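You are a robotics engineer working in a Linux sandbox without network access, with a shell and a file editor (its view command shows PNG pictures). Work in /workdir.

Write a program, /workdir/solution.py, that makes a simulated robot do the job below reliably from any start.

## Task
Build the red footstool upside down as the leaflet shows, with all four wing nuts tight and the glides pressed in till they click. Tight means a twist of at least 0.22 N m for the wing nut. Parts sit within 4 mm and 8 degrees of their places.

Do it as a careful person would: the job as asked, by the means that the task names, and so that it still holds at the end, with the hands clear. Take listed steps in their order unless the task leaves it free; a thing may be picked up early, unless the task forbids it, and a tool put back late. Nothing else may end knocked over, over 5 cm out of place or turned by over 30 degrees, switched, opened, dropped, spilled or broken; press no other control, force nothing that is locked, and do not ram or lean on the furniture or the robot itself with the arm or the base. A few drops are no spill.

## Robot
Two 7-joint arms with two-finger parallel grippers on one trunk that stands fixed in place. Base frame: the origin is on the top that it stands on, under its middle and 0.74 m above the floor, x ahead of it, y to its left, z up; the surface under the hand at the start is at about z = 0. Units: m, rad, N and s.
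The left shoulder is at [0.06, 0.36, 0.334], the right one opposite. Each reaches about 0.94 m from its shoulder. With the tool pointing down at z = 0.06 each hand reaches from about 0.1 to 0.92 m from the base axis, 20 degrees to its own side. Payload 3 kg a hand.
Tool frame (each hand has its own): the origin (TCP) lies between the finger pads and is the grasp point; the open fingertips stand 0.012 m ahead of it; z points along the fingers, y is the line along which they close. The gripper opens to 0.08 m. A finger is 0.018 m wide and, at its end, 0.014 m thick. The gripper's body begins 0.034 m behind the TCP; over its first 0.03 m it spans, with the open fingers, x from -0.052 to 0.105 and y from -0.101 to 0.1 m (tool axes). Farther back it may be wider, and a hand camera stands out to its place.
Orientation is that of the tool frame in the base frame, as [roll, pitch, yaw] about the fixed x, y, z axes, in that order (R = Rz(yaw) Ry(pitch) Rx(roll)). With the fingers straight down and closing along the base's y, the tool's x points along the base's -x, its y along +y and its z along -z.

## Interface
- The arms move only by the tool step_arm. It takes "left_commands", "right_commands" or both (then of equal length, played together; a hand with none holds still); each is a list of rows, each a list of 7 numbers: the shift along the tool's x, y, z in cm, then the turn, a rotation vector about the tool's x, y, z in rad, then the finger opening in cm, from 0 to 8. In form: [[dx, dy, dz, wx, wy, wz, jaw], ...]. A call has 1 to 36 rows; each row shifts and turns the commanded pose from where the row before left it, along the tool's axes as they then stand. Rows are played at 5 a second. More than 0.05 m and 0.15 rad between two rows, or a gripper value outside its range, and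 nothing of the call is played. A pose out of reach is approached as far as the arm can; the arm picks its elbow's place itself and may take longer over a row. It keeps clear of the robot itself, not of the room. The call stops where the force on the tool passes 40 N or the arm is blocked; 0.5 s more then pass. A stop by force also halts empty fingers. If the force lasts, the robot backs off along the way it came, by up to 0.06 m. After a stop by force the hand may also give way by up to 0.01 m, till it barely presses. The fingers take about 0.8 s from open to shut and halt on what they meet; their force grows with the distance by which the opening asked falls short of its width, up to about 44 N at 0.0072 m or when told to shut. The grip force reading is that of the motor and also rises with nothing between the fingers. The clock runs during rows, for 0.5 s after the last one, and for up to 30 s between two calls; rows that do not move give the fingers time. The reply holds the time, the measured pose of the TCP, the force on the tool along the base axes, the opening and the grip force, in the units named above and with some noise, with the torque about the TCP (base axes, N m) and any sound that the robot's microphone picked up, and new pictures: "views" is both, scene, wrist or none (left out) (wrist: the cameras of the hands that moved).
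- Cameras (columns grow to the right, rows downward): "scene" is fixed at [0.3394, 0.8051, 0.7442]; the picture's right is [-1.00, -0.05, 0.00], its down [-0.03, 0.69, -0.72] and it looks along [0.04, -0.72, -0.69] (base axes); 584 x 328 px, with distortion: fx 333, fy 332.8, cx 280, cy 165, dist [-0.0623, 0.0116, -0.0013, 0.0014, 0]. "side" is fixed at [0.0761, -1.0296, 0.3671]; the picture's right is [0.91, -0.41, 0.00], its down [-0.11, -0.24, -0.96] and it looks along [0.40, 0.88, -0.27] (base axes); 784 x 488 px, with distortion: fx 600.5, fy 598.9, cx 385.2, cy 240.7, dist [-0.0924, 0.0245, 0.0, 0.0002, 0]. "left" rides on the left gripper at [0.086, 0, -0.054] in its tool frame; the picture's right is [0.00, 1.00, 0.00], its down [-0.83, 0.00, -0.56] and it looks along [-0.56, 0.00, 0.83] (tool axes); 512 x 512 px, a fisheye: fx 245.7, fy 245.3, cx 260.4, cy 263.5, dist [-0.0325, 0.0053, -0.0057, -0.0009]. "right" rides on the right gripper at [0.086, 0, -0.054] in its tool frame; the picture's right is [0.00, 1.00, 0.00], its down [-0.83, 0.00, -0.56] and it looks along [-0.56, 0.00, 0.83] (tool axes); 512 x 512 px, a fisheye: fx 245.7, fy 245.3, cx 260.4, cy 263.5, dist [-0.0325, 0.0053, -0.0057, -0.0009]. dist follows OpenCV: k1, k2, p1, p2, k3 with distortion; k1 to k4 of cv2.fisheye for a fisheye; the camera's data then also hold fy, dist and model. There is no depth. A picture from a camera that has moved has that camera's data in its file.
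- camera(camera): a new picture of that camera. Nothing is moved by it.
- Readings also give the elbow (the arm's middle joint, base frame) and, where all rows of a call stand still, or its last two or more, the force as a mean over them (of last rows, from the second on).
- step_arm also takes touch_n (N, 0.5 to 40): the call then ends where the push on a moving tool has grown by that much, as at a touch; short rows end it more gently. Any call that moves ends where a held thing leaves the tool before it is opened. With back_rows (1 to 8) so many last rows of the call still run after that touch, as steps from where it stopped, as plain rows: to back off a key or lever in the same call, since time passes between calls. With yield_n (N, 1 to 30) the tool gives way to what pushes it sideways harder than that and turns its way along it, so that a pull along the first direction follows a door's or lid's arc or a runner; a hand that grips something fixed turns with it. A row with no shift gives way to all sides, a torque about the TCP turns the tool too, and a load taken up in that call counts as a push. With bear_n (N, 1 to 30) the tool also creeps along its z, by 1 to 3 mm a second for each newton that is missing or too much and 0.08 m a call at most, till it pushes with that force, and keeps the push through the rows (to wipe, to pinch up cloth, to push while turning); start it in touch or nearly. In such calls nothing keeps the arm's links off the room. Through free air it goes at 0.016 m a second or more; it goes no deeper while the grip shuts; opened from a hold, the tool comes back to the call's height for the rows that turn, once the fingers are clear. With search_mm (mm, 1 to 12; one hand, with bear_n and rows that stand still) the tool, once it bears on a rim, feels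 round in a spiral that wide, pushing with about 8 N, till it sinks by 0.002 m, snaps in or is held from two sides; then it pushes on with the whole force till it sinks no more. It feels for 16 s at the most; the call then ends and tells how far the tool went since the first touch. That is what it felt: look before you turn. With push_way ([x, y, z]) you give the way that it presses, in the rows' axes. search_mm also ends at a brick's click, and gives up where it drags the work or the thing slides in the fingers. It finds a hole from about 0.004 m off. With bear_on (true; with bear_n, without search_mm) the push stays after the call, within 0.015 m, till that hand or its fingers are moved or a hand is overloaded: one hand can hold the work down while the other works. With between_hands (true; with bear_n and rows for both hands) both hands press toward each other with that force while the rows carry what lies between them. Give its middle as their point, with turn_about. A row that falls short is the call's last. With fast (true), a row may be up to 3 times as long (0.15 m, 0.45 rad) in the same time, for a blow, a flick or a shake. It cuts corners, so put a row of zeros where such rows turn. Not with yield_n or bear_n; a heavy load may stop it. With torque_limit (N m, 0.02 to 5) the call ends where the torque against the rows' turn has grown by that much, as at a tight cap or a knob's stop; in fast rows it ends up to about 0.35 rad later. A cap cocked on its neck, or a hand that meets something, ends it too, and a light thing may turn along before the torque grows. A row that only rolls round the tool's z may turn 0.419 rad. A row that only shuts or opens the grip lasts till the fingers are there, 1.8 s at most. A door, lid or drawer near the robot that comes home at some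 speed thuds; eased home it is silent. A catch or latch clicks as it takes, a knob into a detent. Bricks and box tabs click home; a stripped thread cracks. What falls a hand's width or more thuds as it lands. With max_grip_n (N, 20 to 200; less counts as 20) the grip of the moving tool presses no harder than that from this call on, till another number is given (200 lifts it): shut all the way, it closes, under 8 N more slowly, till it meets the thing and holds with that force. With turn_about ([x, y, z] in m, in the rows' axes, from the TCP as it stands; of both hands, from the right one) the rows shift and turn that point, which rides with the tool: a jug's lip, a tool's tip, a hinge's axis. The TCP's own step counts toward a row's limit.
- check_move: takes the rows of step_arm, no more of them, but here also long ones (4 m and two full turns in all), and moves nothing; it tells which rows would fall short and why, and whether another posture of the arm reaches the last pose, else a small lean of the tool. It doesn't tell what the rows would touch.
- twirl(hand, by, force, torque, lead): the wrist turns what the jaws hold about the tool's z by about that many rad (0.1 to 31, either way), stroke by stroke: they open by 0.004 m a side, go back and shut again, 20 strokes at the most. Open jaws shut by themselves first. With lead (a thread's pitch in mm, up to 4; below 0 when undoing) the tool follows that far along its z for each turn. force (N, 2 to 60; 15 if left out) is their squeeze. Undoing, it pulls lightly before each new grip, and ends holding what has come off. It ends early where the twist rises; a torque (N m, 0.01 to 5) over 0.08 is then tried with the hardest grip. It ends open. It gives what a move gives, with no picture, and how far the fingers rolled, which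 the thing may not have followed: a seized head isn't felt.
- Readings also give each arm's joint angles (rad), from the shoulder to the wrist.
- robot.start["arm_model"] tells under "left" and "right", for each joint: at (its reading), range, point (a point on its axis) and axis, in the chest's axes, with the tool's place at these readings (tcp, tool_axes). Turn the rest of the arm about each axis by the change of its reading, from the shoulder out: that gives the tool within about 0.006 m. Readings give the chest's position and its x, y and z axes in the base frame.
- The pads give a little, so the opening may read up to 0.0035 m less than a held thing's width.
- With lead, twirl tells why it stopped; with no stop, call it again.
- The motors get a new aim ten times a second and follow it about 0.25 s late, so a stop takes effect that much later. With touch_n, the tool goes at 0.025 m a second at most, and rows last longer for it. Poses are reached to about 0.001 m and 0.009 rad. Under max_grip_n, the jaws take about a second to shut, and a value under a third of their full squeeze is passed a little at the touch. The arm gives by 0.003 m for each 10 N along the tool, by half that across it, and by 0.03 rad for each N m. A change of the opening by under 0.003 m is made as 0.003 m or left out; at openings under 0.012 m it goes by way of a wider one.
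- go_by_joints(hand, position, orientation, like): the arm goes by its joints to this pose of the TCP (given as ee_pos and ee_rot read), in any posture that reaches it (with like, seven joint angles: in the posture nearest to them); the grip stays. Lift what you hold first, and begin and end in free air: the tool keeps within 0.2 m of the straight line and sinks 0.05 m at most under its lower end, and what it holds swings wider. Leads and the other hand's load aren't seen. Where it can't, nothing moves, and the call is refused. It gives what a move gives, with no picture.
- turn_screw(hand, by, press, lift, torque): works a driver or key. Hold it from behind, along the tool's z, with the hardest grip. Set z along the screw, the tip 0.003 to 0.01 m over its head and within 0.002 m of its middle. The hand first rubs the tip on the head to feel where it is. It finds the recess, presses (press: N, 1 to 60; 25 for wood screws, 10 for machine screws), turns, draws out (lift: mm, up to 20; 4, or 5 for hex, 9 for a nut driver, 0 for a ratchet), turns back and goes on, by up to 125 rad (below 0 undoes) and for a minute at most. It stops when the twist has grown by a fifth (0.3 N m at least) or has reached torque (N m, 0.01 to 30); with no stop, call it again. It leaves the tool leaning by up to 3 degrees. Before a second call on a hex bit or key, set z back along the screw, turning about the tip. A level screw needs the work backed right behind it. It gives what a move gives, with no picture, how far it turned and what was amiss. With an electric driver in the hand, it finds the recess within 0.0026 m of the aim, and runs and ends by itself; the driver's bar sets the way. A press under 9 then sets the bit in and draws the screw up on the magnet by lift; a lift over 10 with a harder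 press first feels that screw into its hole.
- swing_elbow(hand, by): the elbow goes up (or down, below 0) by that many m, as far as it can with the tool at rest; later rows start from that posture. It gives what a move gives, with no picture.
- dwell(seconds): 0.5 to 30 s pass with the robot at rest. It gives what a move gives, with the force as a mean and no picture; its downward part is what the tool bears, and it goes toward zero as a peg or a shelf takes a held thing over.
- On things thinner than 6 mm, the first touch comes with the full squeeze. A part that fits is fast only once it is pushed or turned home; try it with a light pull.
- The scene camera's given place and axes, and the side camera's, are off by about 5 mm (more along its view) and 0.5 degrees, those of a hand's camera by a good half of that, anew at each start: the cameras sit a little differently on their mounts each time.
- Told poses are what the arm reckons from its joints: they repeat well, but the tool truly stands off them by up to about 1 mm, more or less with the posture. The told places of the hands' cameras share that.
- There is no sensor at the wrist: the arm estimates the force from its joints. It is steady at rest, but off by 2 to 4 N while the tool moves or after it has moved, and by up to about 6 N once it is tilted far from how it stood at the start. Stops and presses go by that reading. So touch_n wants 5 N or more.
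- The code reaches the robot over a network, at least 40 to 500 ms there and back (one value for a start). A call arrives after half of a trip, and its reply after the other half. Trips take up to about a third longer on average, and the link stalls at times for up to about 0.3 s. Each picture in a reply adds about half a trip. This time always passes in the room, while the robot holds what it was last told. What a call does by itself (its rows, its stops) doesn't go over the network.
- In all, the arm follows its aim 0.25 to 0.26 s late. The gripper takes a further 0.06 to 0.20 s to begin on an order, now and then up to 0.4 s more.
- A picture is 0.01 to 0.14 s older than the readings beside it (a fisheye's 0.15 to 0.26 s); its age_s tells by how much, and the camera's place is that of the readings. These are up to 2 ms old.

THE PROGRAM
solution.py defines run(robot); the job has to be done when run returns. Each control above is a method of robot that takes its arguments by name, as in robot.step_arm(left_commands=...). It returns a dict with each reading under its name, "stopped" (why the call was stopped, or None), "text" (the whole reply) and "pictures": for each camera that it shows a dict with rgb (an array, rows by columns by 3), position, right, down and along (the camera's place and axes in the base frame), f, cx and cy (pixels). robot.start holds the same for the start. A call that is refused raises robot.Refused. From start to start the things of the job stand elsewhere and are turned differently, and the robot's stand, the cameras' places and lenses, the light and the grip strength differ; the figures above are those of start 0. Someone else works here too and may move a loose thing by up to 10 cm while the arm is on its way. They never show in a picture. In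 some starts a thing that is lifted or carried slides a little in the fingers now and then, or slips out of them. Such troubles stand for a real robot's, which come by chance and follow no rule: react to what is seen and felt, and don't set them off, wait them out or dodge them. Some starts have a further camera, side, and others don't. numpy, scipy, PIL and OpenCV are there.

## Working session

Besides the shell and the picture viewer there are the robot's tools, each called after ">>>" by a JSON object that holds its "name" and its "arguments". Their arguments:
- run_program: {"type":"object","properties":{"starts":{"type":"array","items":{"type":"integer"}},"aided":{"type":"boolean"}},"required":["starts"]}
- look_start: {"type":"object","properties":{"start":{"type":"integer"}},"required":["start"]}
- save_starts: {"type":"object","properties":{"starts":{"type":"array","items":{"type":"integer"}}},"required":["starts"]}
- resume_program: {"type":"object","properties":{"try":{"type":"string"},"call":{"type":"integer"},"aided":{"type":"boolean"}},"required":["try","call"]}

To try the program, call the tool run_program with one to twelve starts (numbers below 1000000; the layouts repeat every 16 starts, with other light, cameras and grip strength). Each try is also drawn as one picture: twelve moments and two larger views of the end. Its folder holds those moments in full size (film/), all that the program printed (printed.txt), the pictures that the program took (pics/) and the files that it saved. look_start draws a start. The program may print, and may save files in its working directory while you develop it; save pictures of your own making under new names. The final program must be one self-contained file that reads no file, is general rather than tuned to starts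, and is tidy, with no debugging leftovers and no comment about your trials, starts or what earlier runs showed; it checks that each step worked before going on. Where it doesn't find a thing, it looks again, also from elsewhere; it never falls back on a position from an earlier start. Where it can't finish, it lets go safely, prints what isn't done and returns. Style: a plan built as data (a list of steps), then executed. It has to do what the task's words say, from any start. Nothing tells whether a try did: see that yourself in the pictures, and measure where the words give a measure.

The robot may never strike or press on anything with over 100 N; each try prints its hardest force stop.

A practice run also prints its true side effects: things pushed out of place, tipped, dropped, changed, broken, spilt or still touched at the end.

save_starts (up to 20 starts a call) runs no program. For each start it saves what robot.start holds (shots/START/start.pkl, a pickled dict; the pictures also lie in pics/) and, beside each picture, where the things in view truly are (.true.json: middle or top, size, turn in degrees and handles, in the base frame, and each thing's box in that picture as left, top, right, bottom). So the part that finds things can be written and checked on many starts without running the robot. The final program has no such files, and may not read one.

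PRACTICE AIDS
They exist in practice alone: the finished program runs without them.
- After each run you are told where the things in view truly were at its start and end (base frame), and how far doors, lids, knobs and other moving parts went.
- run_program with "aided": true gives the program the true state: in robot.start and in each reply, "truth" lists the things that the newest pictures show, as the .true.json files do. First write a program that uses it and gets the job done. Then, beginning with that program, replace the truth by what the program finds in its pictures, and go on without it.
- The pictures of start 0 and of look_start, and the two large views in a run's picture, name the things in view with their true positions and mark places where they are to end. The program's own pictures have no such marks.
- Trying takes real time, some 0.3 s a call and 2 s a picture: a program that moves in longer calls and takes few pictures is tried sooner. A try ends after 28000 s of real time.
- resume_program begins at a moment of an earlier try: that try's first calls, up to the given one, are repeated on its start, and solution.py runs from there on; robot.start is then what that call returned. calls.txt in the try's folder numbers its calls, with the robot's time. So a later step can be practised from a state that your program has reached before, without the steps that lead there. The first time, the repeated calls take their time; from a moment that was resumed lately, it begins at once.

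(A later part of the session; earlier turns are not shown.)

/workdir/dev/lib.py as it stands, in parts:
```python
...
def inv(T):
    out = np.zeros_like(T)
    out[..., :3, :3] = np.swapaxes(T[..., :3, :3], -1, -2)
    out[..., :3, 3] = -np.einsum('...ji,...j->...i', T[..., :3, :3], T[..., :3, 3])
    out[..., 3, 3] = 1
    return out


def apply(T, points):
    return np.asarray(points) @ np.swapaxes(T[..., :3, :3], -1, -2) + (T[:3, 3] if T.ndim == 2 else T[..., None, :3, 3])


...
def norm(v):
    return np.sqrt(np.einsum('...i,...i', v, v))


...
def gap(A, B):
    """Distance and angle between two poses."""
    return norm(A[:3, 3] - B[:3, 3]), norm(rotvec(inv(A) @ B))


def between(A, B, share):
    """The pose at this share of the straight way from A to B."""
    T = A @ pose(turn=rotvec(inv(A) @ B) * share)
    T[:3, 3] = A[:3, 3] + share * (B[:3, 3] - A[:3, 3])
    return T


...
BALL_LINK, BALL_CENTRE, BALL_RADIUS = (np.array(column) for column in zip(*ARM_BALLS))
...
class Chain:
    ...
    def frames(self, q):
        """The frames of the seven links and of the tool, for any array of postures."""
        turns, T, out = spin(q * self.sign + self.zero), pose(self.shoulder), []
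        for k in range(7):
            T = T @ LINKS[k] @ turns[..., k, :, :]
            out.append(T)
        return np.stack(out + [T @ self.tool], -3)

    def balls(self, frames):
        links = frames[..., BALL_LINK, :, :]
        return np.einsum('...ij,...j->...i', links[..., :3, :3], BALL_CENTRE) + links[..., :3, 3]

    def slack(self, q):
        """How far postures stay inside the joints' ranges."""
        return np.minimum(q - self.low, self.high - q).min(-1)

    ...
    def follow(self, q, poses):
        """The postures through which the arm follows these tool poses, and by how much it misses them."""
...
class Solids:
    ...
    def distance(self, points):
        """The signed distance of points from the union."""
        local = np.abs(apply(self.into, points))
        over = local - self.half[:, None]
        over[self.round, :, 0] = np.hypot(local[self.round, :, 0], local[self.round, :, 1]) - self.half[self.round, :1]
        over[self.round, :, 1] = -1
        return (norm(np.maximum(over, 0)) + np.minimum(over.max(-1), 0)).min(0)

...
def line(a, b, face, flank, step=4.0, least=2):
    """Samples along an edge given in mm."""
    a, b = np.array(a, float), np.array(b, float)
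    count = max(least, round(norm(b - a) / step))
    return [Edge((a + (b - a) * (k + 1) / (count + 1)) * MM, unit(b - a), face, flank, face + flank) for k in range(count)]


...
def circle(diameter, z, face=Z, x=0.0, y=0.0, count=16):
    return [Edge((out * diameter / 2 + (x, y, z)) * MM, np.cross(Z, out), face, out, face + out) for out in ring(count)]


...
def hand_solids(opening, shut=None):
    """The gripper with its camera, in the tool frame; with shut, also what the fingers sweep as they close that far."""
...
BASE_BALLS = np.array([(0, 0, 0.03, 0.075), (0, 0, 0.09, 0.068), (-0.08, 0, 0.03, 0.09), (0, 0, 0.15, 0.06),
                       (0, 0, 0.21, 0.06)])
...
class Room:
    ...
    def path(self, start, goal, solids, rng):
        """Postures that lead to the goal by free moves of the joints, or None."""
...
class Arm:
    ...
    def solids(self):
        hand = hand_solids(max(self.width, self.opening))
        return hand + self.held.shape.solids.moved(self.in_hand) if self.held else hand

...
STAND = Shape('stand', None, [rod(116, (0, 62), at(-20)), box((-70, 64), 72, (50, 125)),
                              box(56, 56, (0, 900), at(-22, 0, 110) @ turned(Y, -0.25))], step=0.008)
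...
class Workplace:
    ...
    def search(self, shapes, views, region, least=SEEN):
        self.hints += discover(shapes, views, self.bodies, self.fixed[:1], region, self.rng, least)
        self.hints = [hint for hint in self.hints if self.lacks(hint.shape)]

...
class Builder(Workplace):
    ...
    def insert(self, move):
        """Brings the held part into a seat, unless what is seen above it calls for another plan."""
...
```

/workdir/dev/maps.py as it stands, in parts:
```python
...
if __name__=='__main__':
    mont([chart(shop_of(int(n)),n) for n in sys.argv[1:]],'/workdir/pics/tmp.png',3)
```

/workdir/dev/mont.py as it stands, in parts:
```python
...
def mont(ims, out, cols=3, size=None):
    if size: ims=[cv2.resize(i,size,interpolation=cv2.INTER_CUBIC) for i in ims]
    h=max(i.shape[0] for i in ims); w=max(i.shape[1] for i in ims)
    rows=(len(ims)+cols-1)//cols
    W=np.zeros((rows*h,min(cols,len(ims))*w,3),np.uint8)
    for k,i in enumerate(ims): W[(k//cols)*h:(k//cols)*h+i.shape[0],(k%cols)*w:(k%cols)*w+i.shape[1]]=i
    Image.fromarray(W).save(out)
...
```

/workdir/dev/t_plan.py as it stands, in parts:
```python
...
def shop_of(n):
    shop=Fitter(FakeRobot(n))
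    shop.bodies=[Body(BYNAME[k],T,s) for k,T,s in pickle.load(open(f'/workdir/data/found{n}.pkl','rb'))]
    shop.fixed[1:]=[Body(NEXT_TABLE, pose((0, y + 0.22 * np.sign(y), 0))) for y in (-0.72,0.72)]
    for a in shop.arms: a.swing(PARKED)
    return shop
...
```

>>> {"name": "run_program", "arguments": {"starts": [14]}}

```text
start 14: the program ran to its end; ended at 115 s after 439 calls; force stops 0; side effects: none; picture: runs/027_start14/film.png
truly, at the start (base frame, m): padded footstool top middle [0.372, 0.005, 0.069], turned -89.0 degrees; turned leg middle [0.609, 0.327, 0.089], turned -161.0 degrees; turned leg middle [0.469, 0.434, 0.089], turned -169.0 degrees; turned leg middle [0.191, 0.445, 0.089], turned -25.0 degrees; turned leg middle [0.534, 0.182, 0.089], turned 85.0 degrees; long rail middle [0.448, -0.252, 0.024], turned -86.0 degrees; long rail middle [0.594, -0.323, 0.024], turned 127.0 degrees; notched rail middle [0.381, -0.293, 0.024], turned 107.0 degrees; notched rail middle [0.464, -0.419, 0.024], turned -63.0 degrees; long cleat middle [0.293, -0.279, 0.006], turned -101.0 degrees; short cleat middle [0.147, -0.157, 0.006], turned 84.0 degrees; wing nut middle [0.186, 0.263, 0.01], turned 135.0 degrees; wing nut middle [0.217, 0.011, 0.01], turned 76.0 degrees; wing nut middle [0.087, 0.128, 0.01], turned -35.0 degrees; wing nut middle [0.271, 0.453, 0.01], turned 169.0 degrees; floor glide middle [0.292, 0.52, 0.011], turned 50.0 degrees
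truly, at the end (base frame, m): padded footstool top middle [0.372, 0.005, 0.069], turned -89.0 degrees; turned leg middle [0.609, 0.327, 0.089], turned -161.0 degrees; turned leg middle [0.469, 0.434, 0.089], turned -169.0 degrees; turned leg middle [0.191, 0.445, 0.089], turned -25.0 degrees; turned leg middle [0.534, 0.182, 0.089], turned 85.0 degrees; long rail middle [0.448, -0.252, 0.024], turned -86.0 degrees; long rail middle [0.594, -0.323, 0.024], turned 127.0 degrees; notched rail middle [0.381, -0.293, 0.024], turned 107.0 degrees; notched rail middle [0.464, -0.419, 0.024], turned -63.0 degrees; long cleat middle [0.293, -0.279, 0.006], turned -101.0 degrees; short cleat middle [0.147, -0.157, 0.006], turned 84.0 degrees; wing nut middle [0.186, 0.263, 0.01], turned 135.0 degrees; wing nut middle [0.217, 0.011, 0.01], turned 76.0 degrees; wing nut middle [0.087, 0.128, 0.01], turned -35.0 degrees; wing nut middle [0.271, 0.453, 0.01], turned 169.0 degrees; floor glide middle [0.292, 0.52, 0.011], turned 50.0 degrees
```

```bash
cd /workdir && grep -v go_by_j runs/027*/log.txt | cut -c1-300; cat > dev/probes.py <<'EOF'
import sys; sys.path.insert(0,'/workdir/dev')
from t_plan import *
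import re, collections, glob
shop=shop_of(14); L,R=shop.arms
def load(run='027'):
    res=[]
    for q,qr,aim,poses,text in pickle.load(open(glob.glob(f'/workdir/runs/{run}*/probes.pkl')[0],'rb')):
        m=re.search(r'\(row (\d): (.*?); short by ([\d.]+) m and ([\d.]+) rad',text)
        if not m: res.append(('none',text)); continue
        row,why,short,ang=int(m[1]),m[2],float(m[3]),float(m[4]); line=[aim]+poses
        far=gap(line[row-1],line[row])[0]; share=1-short/far
        way=[between(A,B,s) for A,B in zip(line[:row-1],line[1:row]) for s in np.linspace(0.1,1,10)]+[between(line[row-1],line[row],s*share) for s in np.linspace(0.1,1,10)]
        qs,miss=L.chain.follow(q,way)
        res.append((why,row,share,ang,qs[-1],qr,miss))
    return res
if __name__=='__main__':
    res=load()
    print(collections.Counter((r[0],r[1]) for r in res))
    hand=hand_solids(0.03); table=collections.defaultdict(list)
    for r in res:
        if r[0]=='none' or 'meet' not in r[0] or r[6]>0.002 or r[2]<0.03 or L.chain.slack(r[4])<0.03: continue
        q,qr=r[4],r[5]; F=L.chain.frames(q); b=L.chain.balls(F); bo=R.chain.balls(R.chain.frames(qr))
        fixed=[('baseL',BASE_BALLS[:,:3]+(0.06,0.36,0),BASE_BALLS[:,3]),('baseR',BASE_BALLS[:,:3]+(0.06,-0.36,0),BASE_BALLS[:,3]),('other',bo,BALL_RADIUS),('own',b[BALL_LINK<2],BALL_RADIUS[BALL_LINK<2])]
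        c={}
        for n,p,rad in fixed:
            c[n+'-hand']=(hand.distance(apply(inv(F[7]),p))-rad).min()
            c[n+'-link']=(norm(b[BALL_LINK>3,None]-p)-BALL_RADIUS[BALL_LINK>3,None]-rad).min()
        c['stand-hand']=hand.distance(apply(inv(F[7]),STAND.cloud)).min(); c['stand-link']=(STAND.solids.distance(b)-BALL_RADIUS).min()
        k=min((k for k in c if not k.startswith('stand')),key=c.get)
        if c[k]>0.07: k=min(c,key=c.get)
        table[r[0],k].append(round(c[k]*1000))
    for k,v in table.items(): print(k,sorted(v))
EOF
python3 dev/probes.py | cut -c1-900
```

```text
#1 t1.2 l step_ar left_=1 p [540.1 184.1 273. ] F [0. 0. 0.] M [0. 0. 0.] w30.1 g0.1  
done 416
Counter({("the arm would meet the robot's body", 3): 163, ("the arm would meet the robot's body", 2): 64, ('the arm would meet the other arm', 3): 57, ('the arm would meet the other arm', 2): 27, ('joint 4 at its end (1 is at the shoulder)', 2): 24, ('the arm is stretched', 2): 20, ('joint 4 at its end (1 is at the shoulder)', 3): 18, ('joint 2, 4 at its end (1 is at the shoulder)', 2): 13, ('joint 2, 7 at its end (1 is at the shoulder)', 1): 4, ('joint 4, 7 at its end (1 is at the shoulder)', 2): 4, ('joint 2, 4 at its end (1 is at the shoulder)', 3): 4, ('joint 7 at its end (1 is at the shoulder)', 2): 3, ("the arm would meet the robot's body", 1): 3, ('joint 1, 2 at its end (1 is at the shoulder)', 2): 2, ('joint 1, 2 at its end (1 is at the shoulder)', 3): 2, ('joint 4, 7 at its end (1 is at the shoulder)', 3): 2, ('joint 7 at its end (1 is at the shoulder)', 1): 1, ('joint 1 at its 
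("the arm would meet the robot's body", 'baseR-hand') [6, 16, 19, 21, 21, 22, 22, 22, 22, 23, 23, 25, 25, 25, 27, 27, 27, 27, 27, 27, 28, 28, 28, 28, 28, 28, 29, 29, 30, 30, 30, 31, 31, 31, 31, 31, 32, 32, 32, 32, 32, 32, 33, 33, 33, 34, 35, 35, 35, 35, 35, 36, 36, 36, 36, 37, 37, 37, 37, 37, 37, 37, 38, 38, 38, 38, 38, 39, 39, 39, 39, 40, 41, 42, 44, 61, 63, 66]
('the arm would meet the other arm', 'other-hand') [-9, -5, 1, 3, 3, 4, 6, 6, 7, 8, 10, 11, 12, 13, 13, 13, 15, 15, 15, 19, 23]
("the arm would meet the robot's body", 'other-link') [9, 9, 9, 10, 11, 13, 18, 20, 22, 24, 25, 26, 31, 33, 35, 68]
('the arm would meet the other arm', 'baseR-hand') [-1, 0, 10, 12, 12, 12, 14, 17, 17, 24, 36, 37]
('the arm would meet the other arm', 'other-link') [-42, -33, -21, -15, -12, -4, -4, 3, 3, 3, 5, 7, 8, 9, 9, 9, 10, 13, 14, 15, 18, 18, 18, 19, 19, 20, 20, 21, 21, 22, 23, 24, 24, 24, 25, 27, 28, 29, 33, 44, 53, 56, 57, 57, 58, 69]
("the arm would meet the robot's body", 'baseR-link') [5, 6, 7, 13, 16, 16, 23, 23, 30, 31, 34, 34, 34, 36, 67]
("the arm would meet the robot's body", 'own-link') [12, 24, 47, 48, 49, 51, 66, 68]
("the arm would meet the robot's body", 'stand-hand') [-23, -23, -23, -23, -22, -22, -22, -21, -21, -19, -19, -19, -19, -19, -18, -16, -16, -16, -16, -15, -13, -13, -13, -12, -11, -11, -9, -9, -6, -3, -2, -1, 3, 8, 20, 23, 54, 56, 73]
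("the arm would meet the robot's body", 'baseL-link') [63]
("the arm would meet the robot's body", 'stand-link') [-42, -31, -21, 16]
("the arm would meet the robot's body", 'baseL-hand') [32, 33, 34, 36, 44, 51]
```

```bash
cd /workdir && cat > /tmp/carve.py <<'EOF'
import sys; sys.path.insert(0,'/workdir/dev')
from probes import *
res=[r for r in load() if r[0]!='none' and r[6]<0.002 and r[2]>0.03 and L.chain.slack(r[4])>-0.01]
hand=hand_solids(0.03); ims=[]
xs,ys=np.arange(0.3,-0.1,-0.002),np.arange(0.55,-0.55,-0.002)
for z in (0.02,0.06,0.10,0.14,0.19,0.25,0.32,0.42):
    P=np.stack(np.meshgrid(xs,ys,[z],indexing='ij'),-1).reshape(-1,3); n=np.zeros(len(P)); m=np.zeros(len(P))
    for r in res:
        F=L.chain.frames(r[4]); k=np.flatnonzero(norm(P-apply(F[7],-0.07*Z))<0.15)
        if len(k): n[k]+=hand.distance(apply(inv(F[7]),P[k]))<0
        for c,rad in zip(L.chain.balls(F)[BALL_LINK>3],BALL_RADIUS[BALL_LINK>3]):
            if abs(c[2]-z)<rad: m+=norm(P-c)<rad
    im=np.full((len(P),3),255,np.uint8); im[m>0]=(170,220,170); im[n>0]=(150,150,255); im[n>2]=(60,60,200); im[STAND.solids.distance(P)<0]//=2
    im=im.reshape(len(xs),len(ys),3).copy()
    for y in (0.36,-0.36): cv2.circle(im,(int((0.55-y)/0.002),120),int(0.1/0.002),(200,0,0))
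    cv2.circle(im,(275,150),25,(200,0,0)); cv2.putText(im,str(z),(3,195),0,0.6,(0,0,0)); ims.append(cv2.resize(im,None,fx=1.4,fy=1.4))
mont(ims,'/workdir/pics/tmp.png',2)
EOF
python3 /tmp/carve.py
```

```text
(no output)
```

View /workdir/pics/tmp.png

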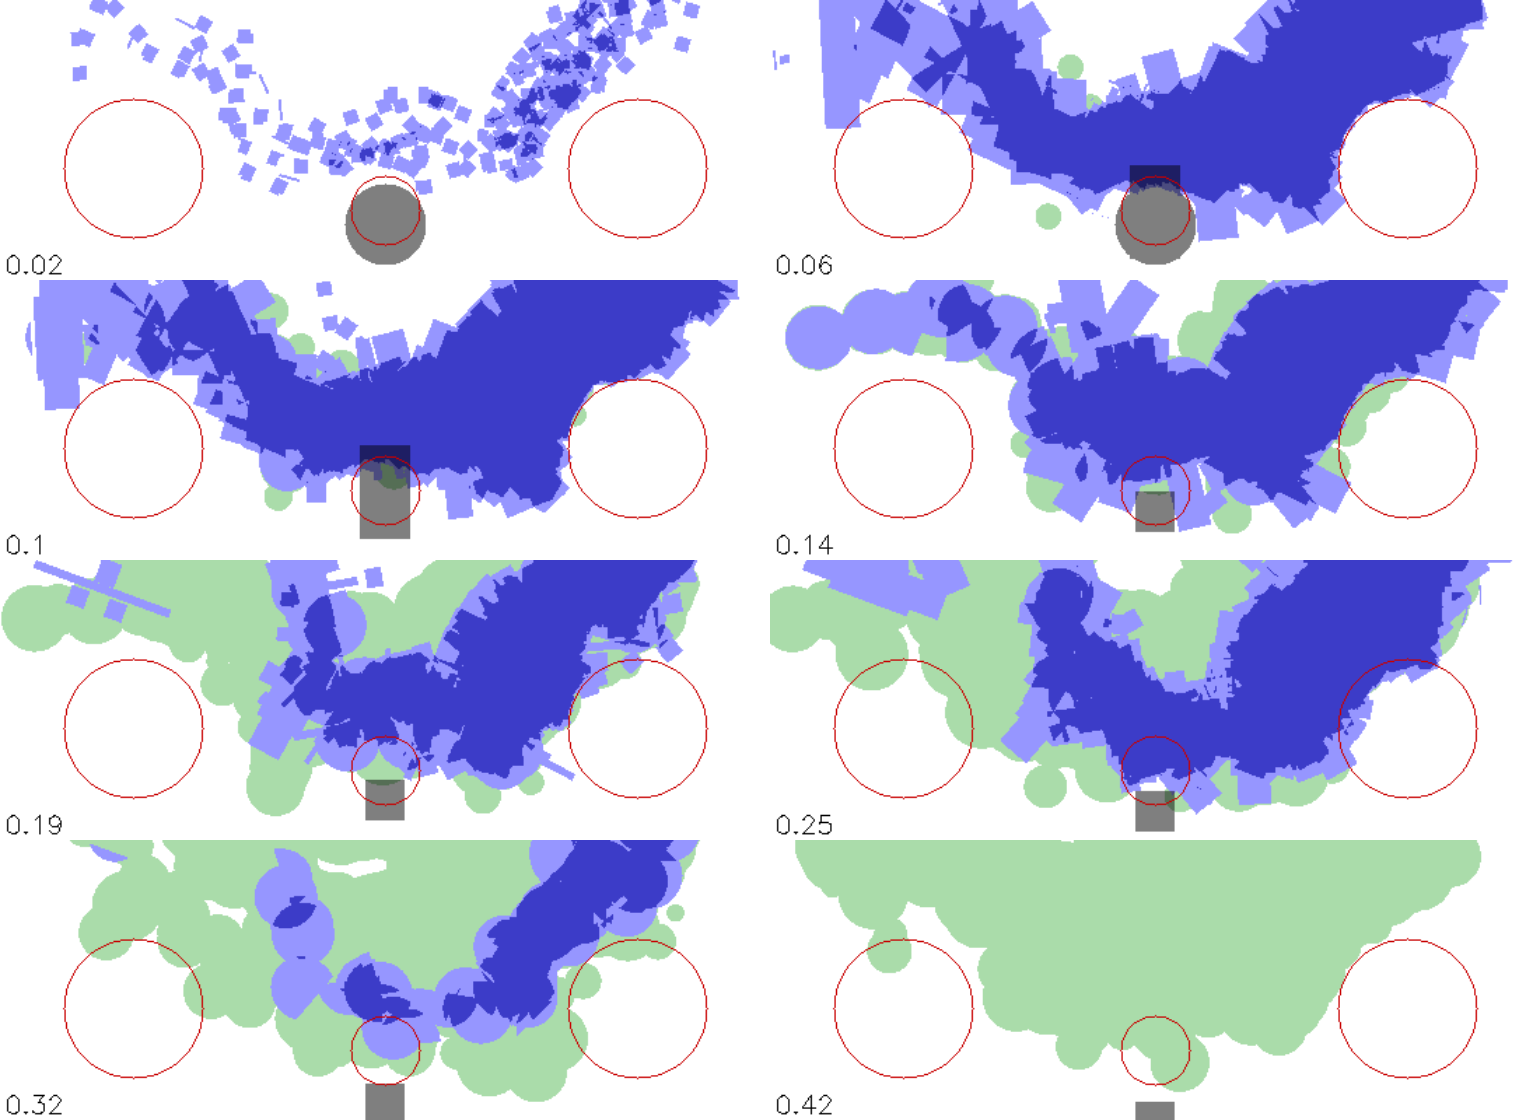

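```bash
cd /workdir && ls -la src dev && wc -l src/*.py && cat build.sh
```

```text
dev:
total 224
drwxr-xr-x  2 agent agent   4096 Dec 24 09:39 .
drwxr-xr-x 11 agent agent   4096 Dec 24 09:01 ..
-rw-r--r--  1 agent agent    244 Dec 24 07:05 all_detect.sh
-rw-r--r--  1 agent agent    632 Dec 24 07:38 ck.py
-rw-r--r--  1 agent agent   3557 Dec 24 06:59 dims.py
-rw-r--r--  1 agent agent   1577 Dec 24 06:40 dv.py
-rw-r--r--  1 agent agent    699 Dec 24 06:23 fake.py
-rw-r--r--  1 agent agent   2334 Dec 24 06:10 geo.py
-rw-r--r--  1 agent agent   3885 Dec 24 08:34 harness.py
-rwxr-xr-x  1 agent agent    208 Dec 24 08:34 lg.sh
-rw-r--r--  1 agent agent 107876 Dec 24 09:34 lib.py
-rw-r--r--  1 agent agent   2230 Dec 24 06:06 lib0.py
-rw-r--r--  1 agent agent   1008 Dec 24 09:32 maps.py
-rw-r--r--  1 agent agent    754 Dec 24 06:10 mont.py
-rw-r--r--  1 agent agent   1976 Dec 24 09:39 probes.py
-rw-r--r--  1 agent agent    852 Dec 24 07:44 t1.py
-rw-r--r--  1 agent agent   1004 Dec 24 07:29 t2.py
-rw-r--r--  1 agent agent   1094 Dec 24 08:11 t3.py
-rw-r--r--  1 agent agent   3073 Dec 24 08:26 t4.py
-rw-r--r--  1 agent agent   1529 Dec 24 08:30 t5.py
-rw-r--r--  1 agent agent   2107 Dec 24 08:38 t6.py
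-rw-r--r--  1 agent agent   2050 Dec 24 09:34 t7.py
-rw-r--r--  1 agent agent   1210 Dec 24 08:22 t_crank.py
-rw-r--r--  1 agent agent   1849 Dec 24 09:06 t_detect.py
-rw-r--r--  1 agent agent   1627 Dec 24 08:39 t_own.py
-rw-r--r--  1 agent agent   3165 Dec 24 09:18 t_plan.py
-rw-r--r--  1 agent agent   2379 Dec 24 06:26 t_survey.py
-rw-r--r--  1 agent agent   1934 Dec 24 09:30 t_why.py
-rw-r--r--  1 agent agent    989 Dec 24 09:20 t_yaws.py
-rw-r--r--  1 agent agent   1259 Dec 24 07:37 vv.py

src:
total 144
drwxr-xr-x  2 agent agent  4096 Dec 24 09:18 .
drwxr-xr-x 11 agent agent  4096 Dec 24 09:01 ..
-rw-r--r--  1 agent agent  2171 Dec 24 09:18 00_head.py
-rw-r--r--  1 agent agent  5104 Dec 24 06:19 10_kin.py
-rw-r--r--  1 agent agent 10143 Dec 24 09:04 20_shapes.py
-rw-r--r--  1 agent agent  7004 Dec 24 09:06 25_parts.py
-rw-r--r--  1 agent agent  8883 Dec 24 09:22 30_room.py
-rw-r--r--  1 agent agent 14801 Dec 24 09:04 40_view.py
-rw-r--r--  1 agent agent 13128 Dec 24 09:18 45_find.py
-rw-r--r--  1 agent agent  5553 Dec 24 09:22 50_arm.py
-rw-r--r--  1 agent agent  9158 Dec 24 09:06 60_plan.py
-rw-r--r--  1 agent agent 10011 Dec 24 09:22 70_shop.py
-rw-r--r--  1 agent agent  1561 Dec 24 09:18 75_seats.py
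-rw-r--r--  1 agent agent 10548 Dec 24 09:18 80_job.py
-rw-r--r--  1 agent agent  7806 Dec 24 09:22 85_nuts.py
-rw-r--r--  1 agent agent  2005 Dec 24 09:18 90_plan.py
    85 src/00_head.py
    93 src/10_kin.py
   218 src/20_shapes.py
   115 src/25_parts.py
   144 src/30_room.py
   279 src/40_view.py
   236 src/45_find.py
   114 src/50_arm.py
   178 src/60_plan.py
   186 src/70_shop.py
    30 src/75_seats.py
   222 src/80_job.py
   159 src/85_nuts.py
    50 src/90_plan.py
  2109 total
#!/bin/bash
# build.sh [tail.py] : concatenates src/*.py (+ harness + tail) into solution.py ; lib.py is the same without tail
cd /workdir; cat src/*.py > dev/lib.py
if [ -n "$1" ]; then cat dev/lib.py dev/harness.py "$@" > solution.py; else cp dev/lib.py solution.py; fi
python3 -m py_compile solution.py
```

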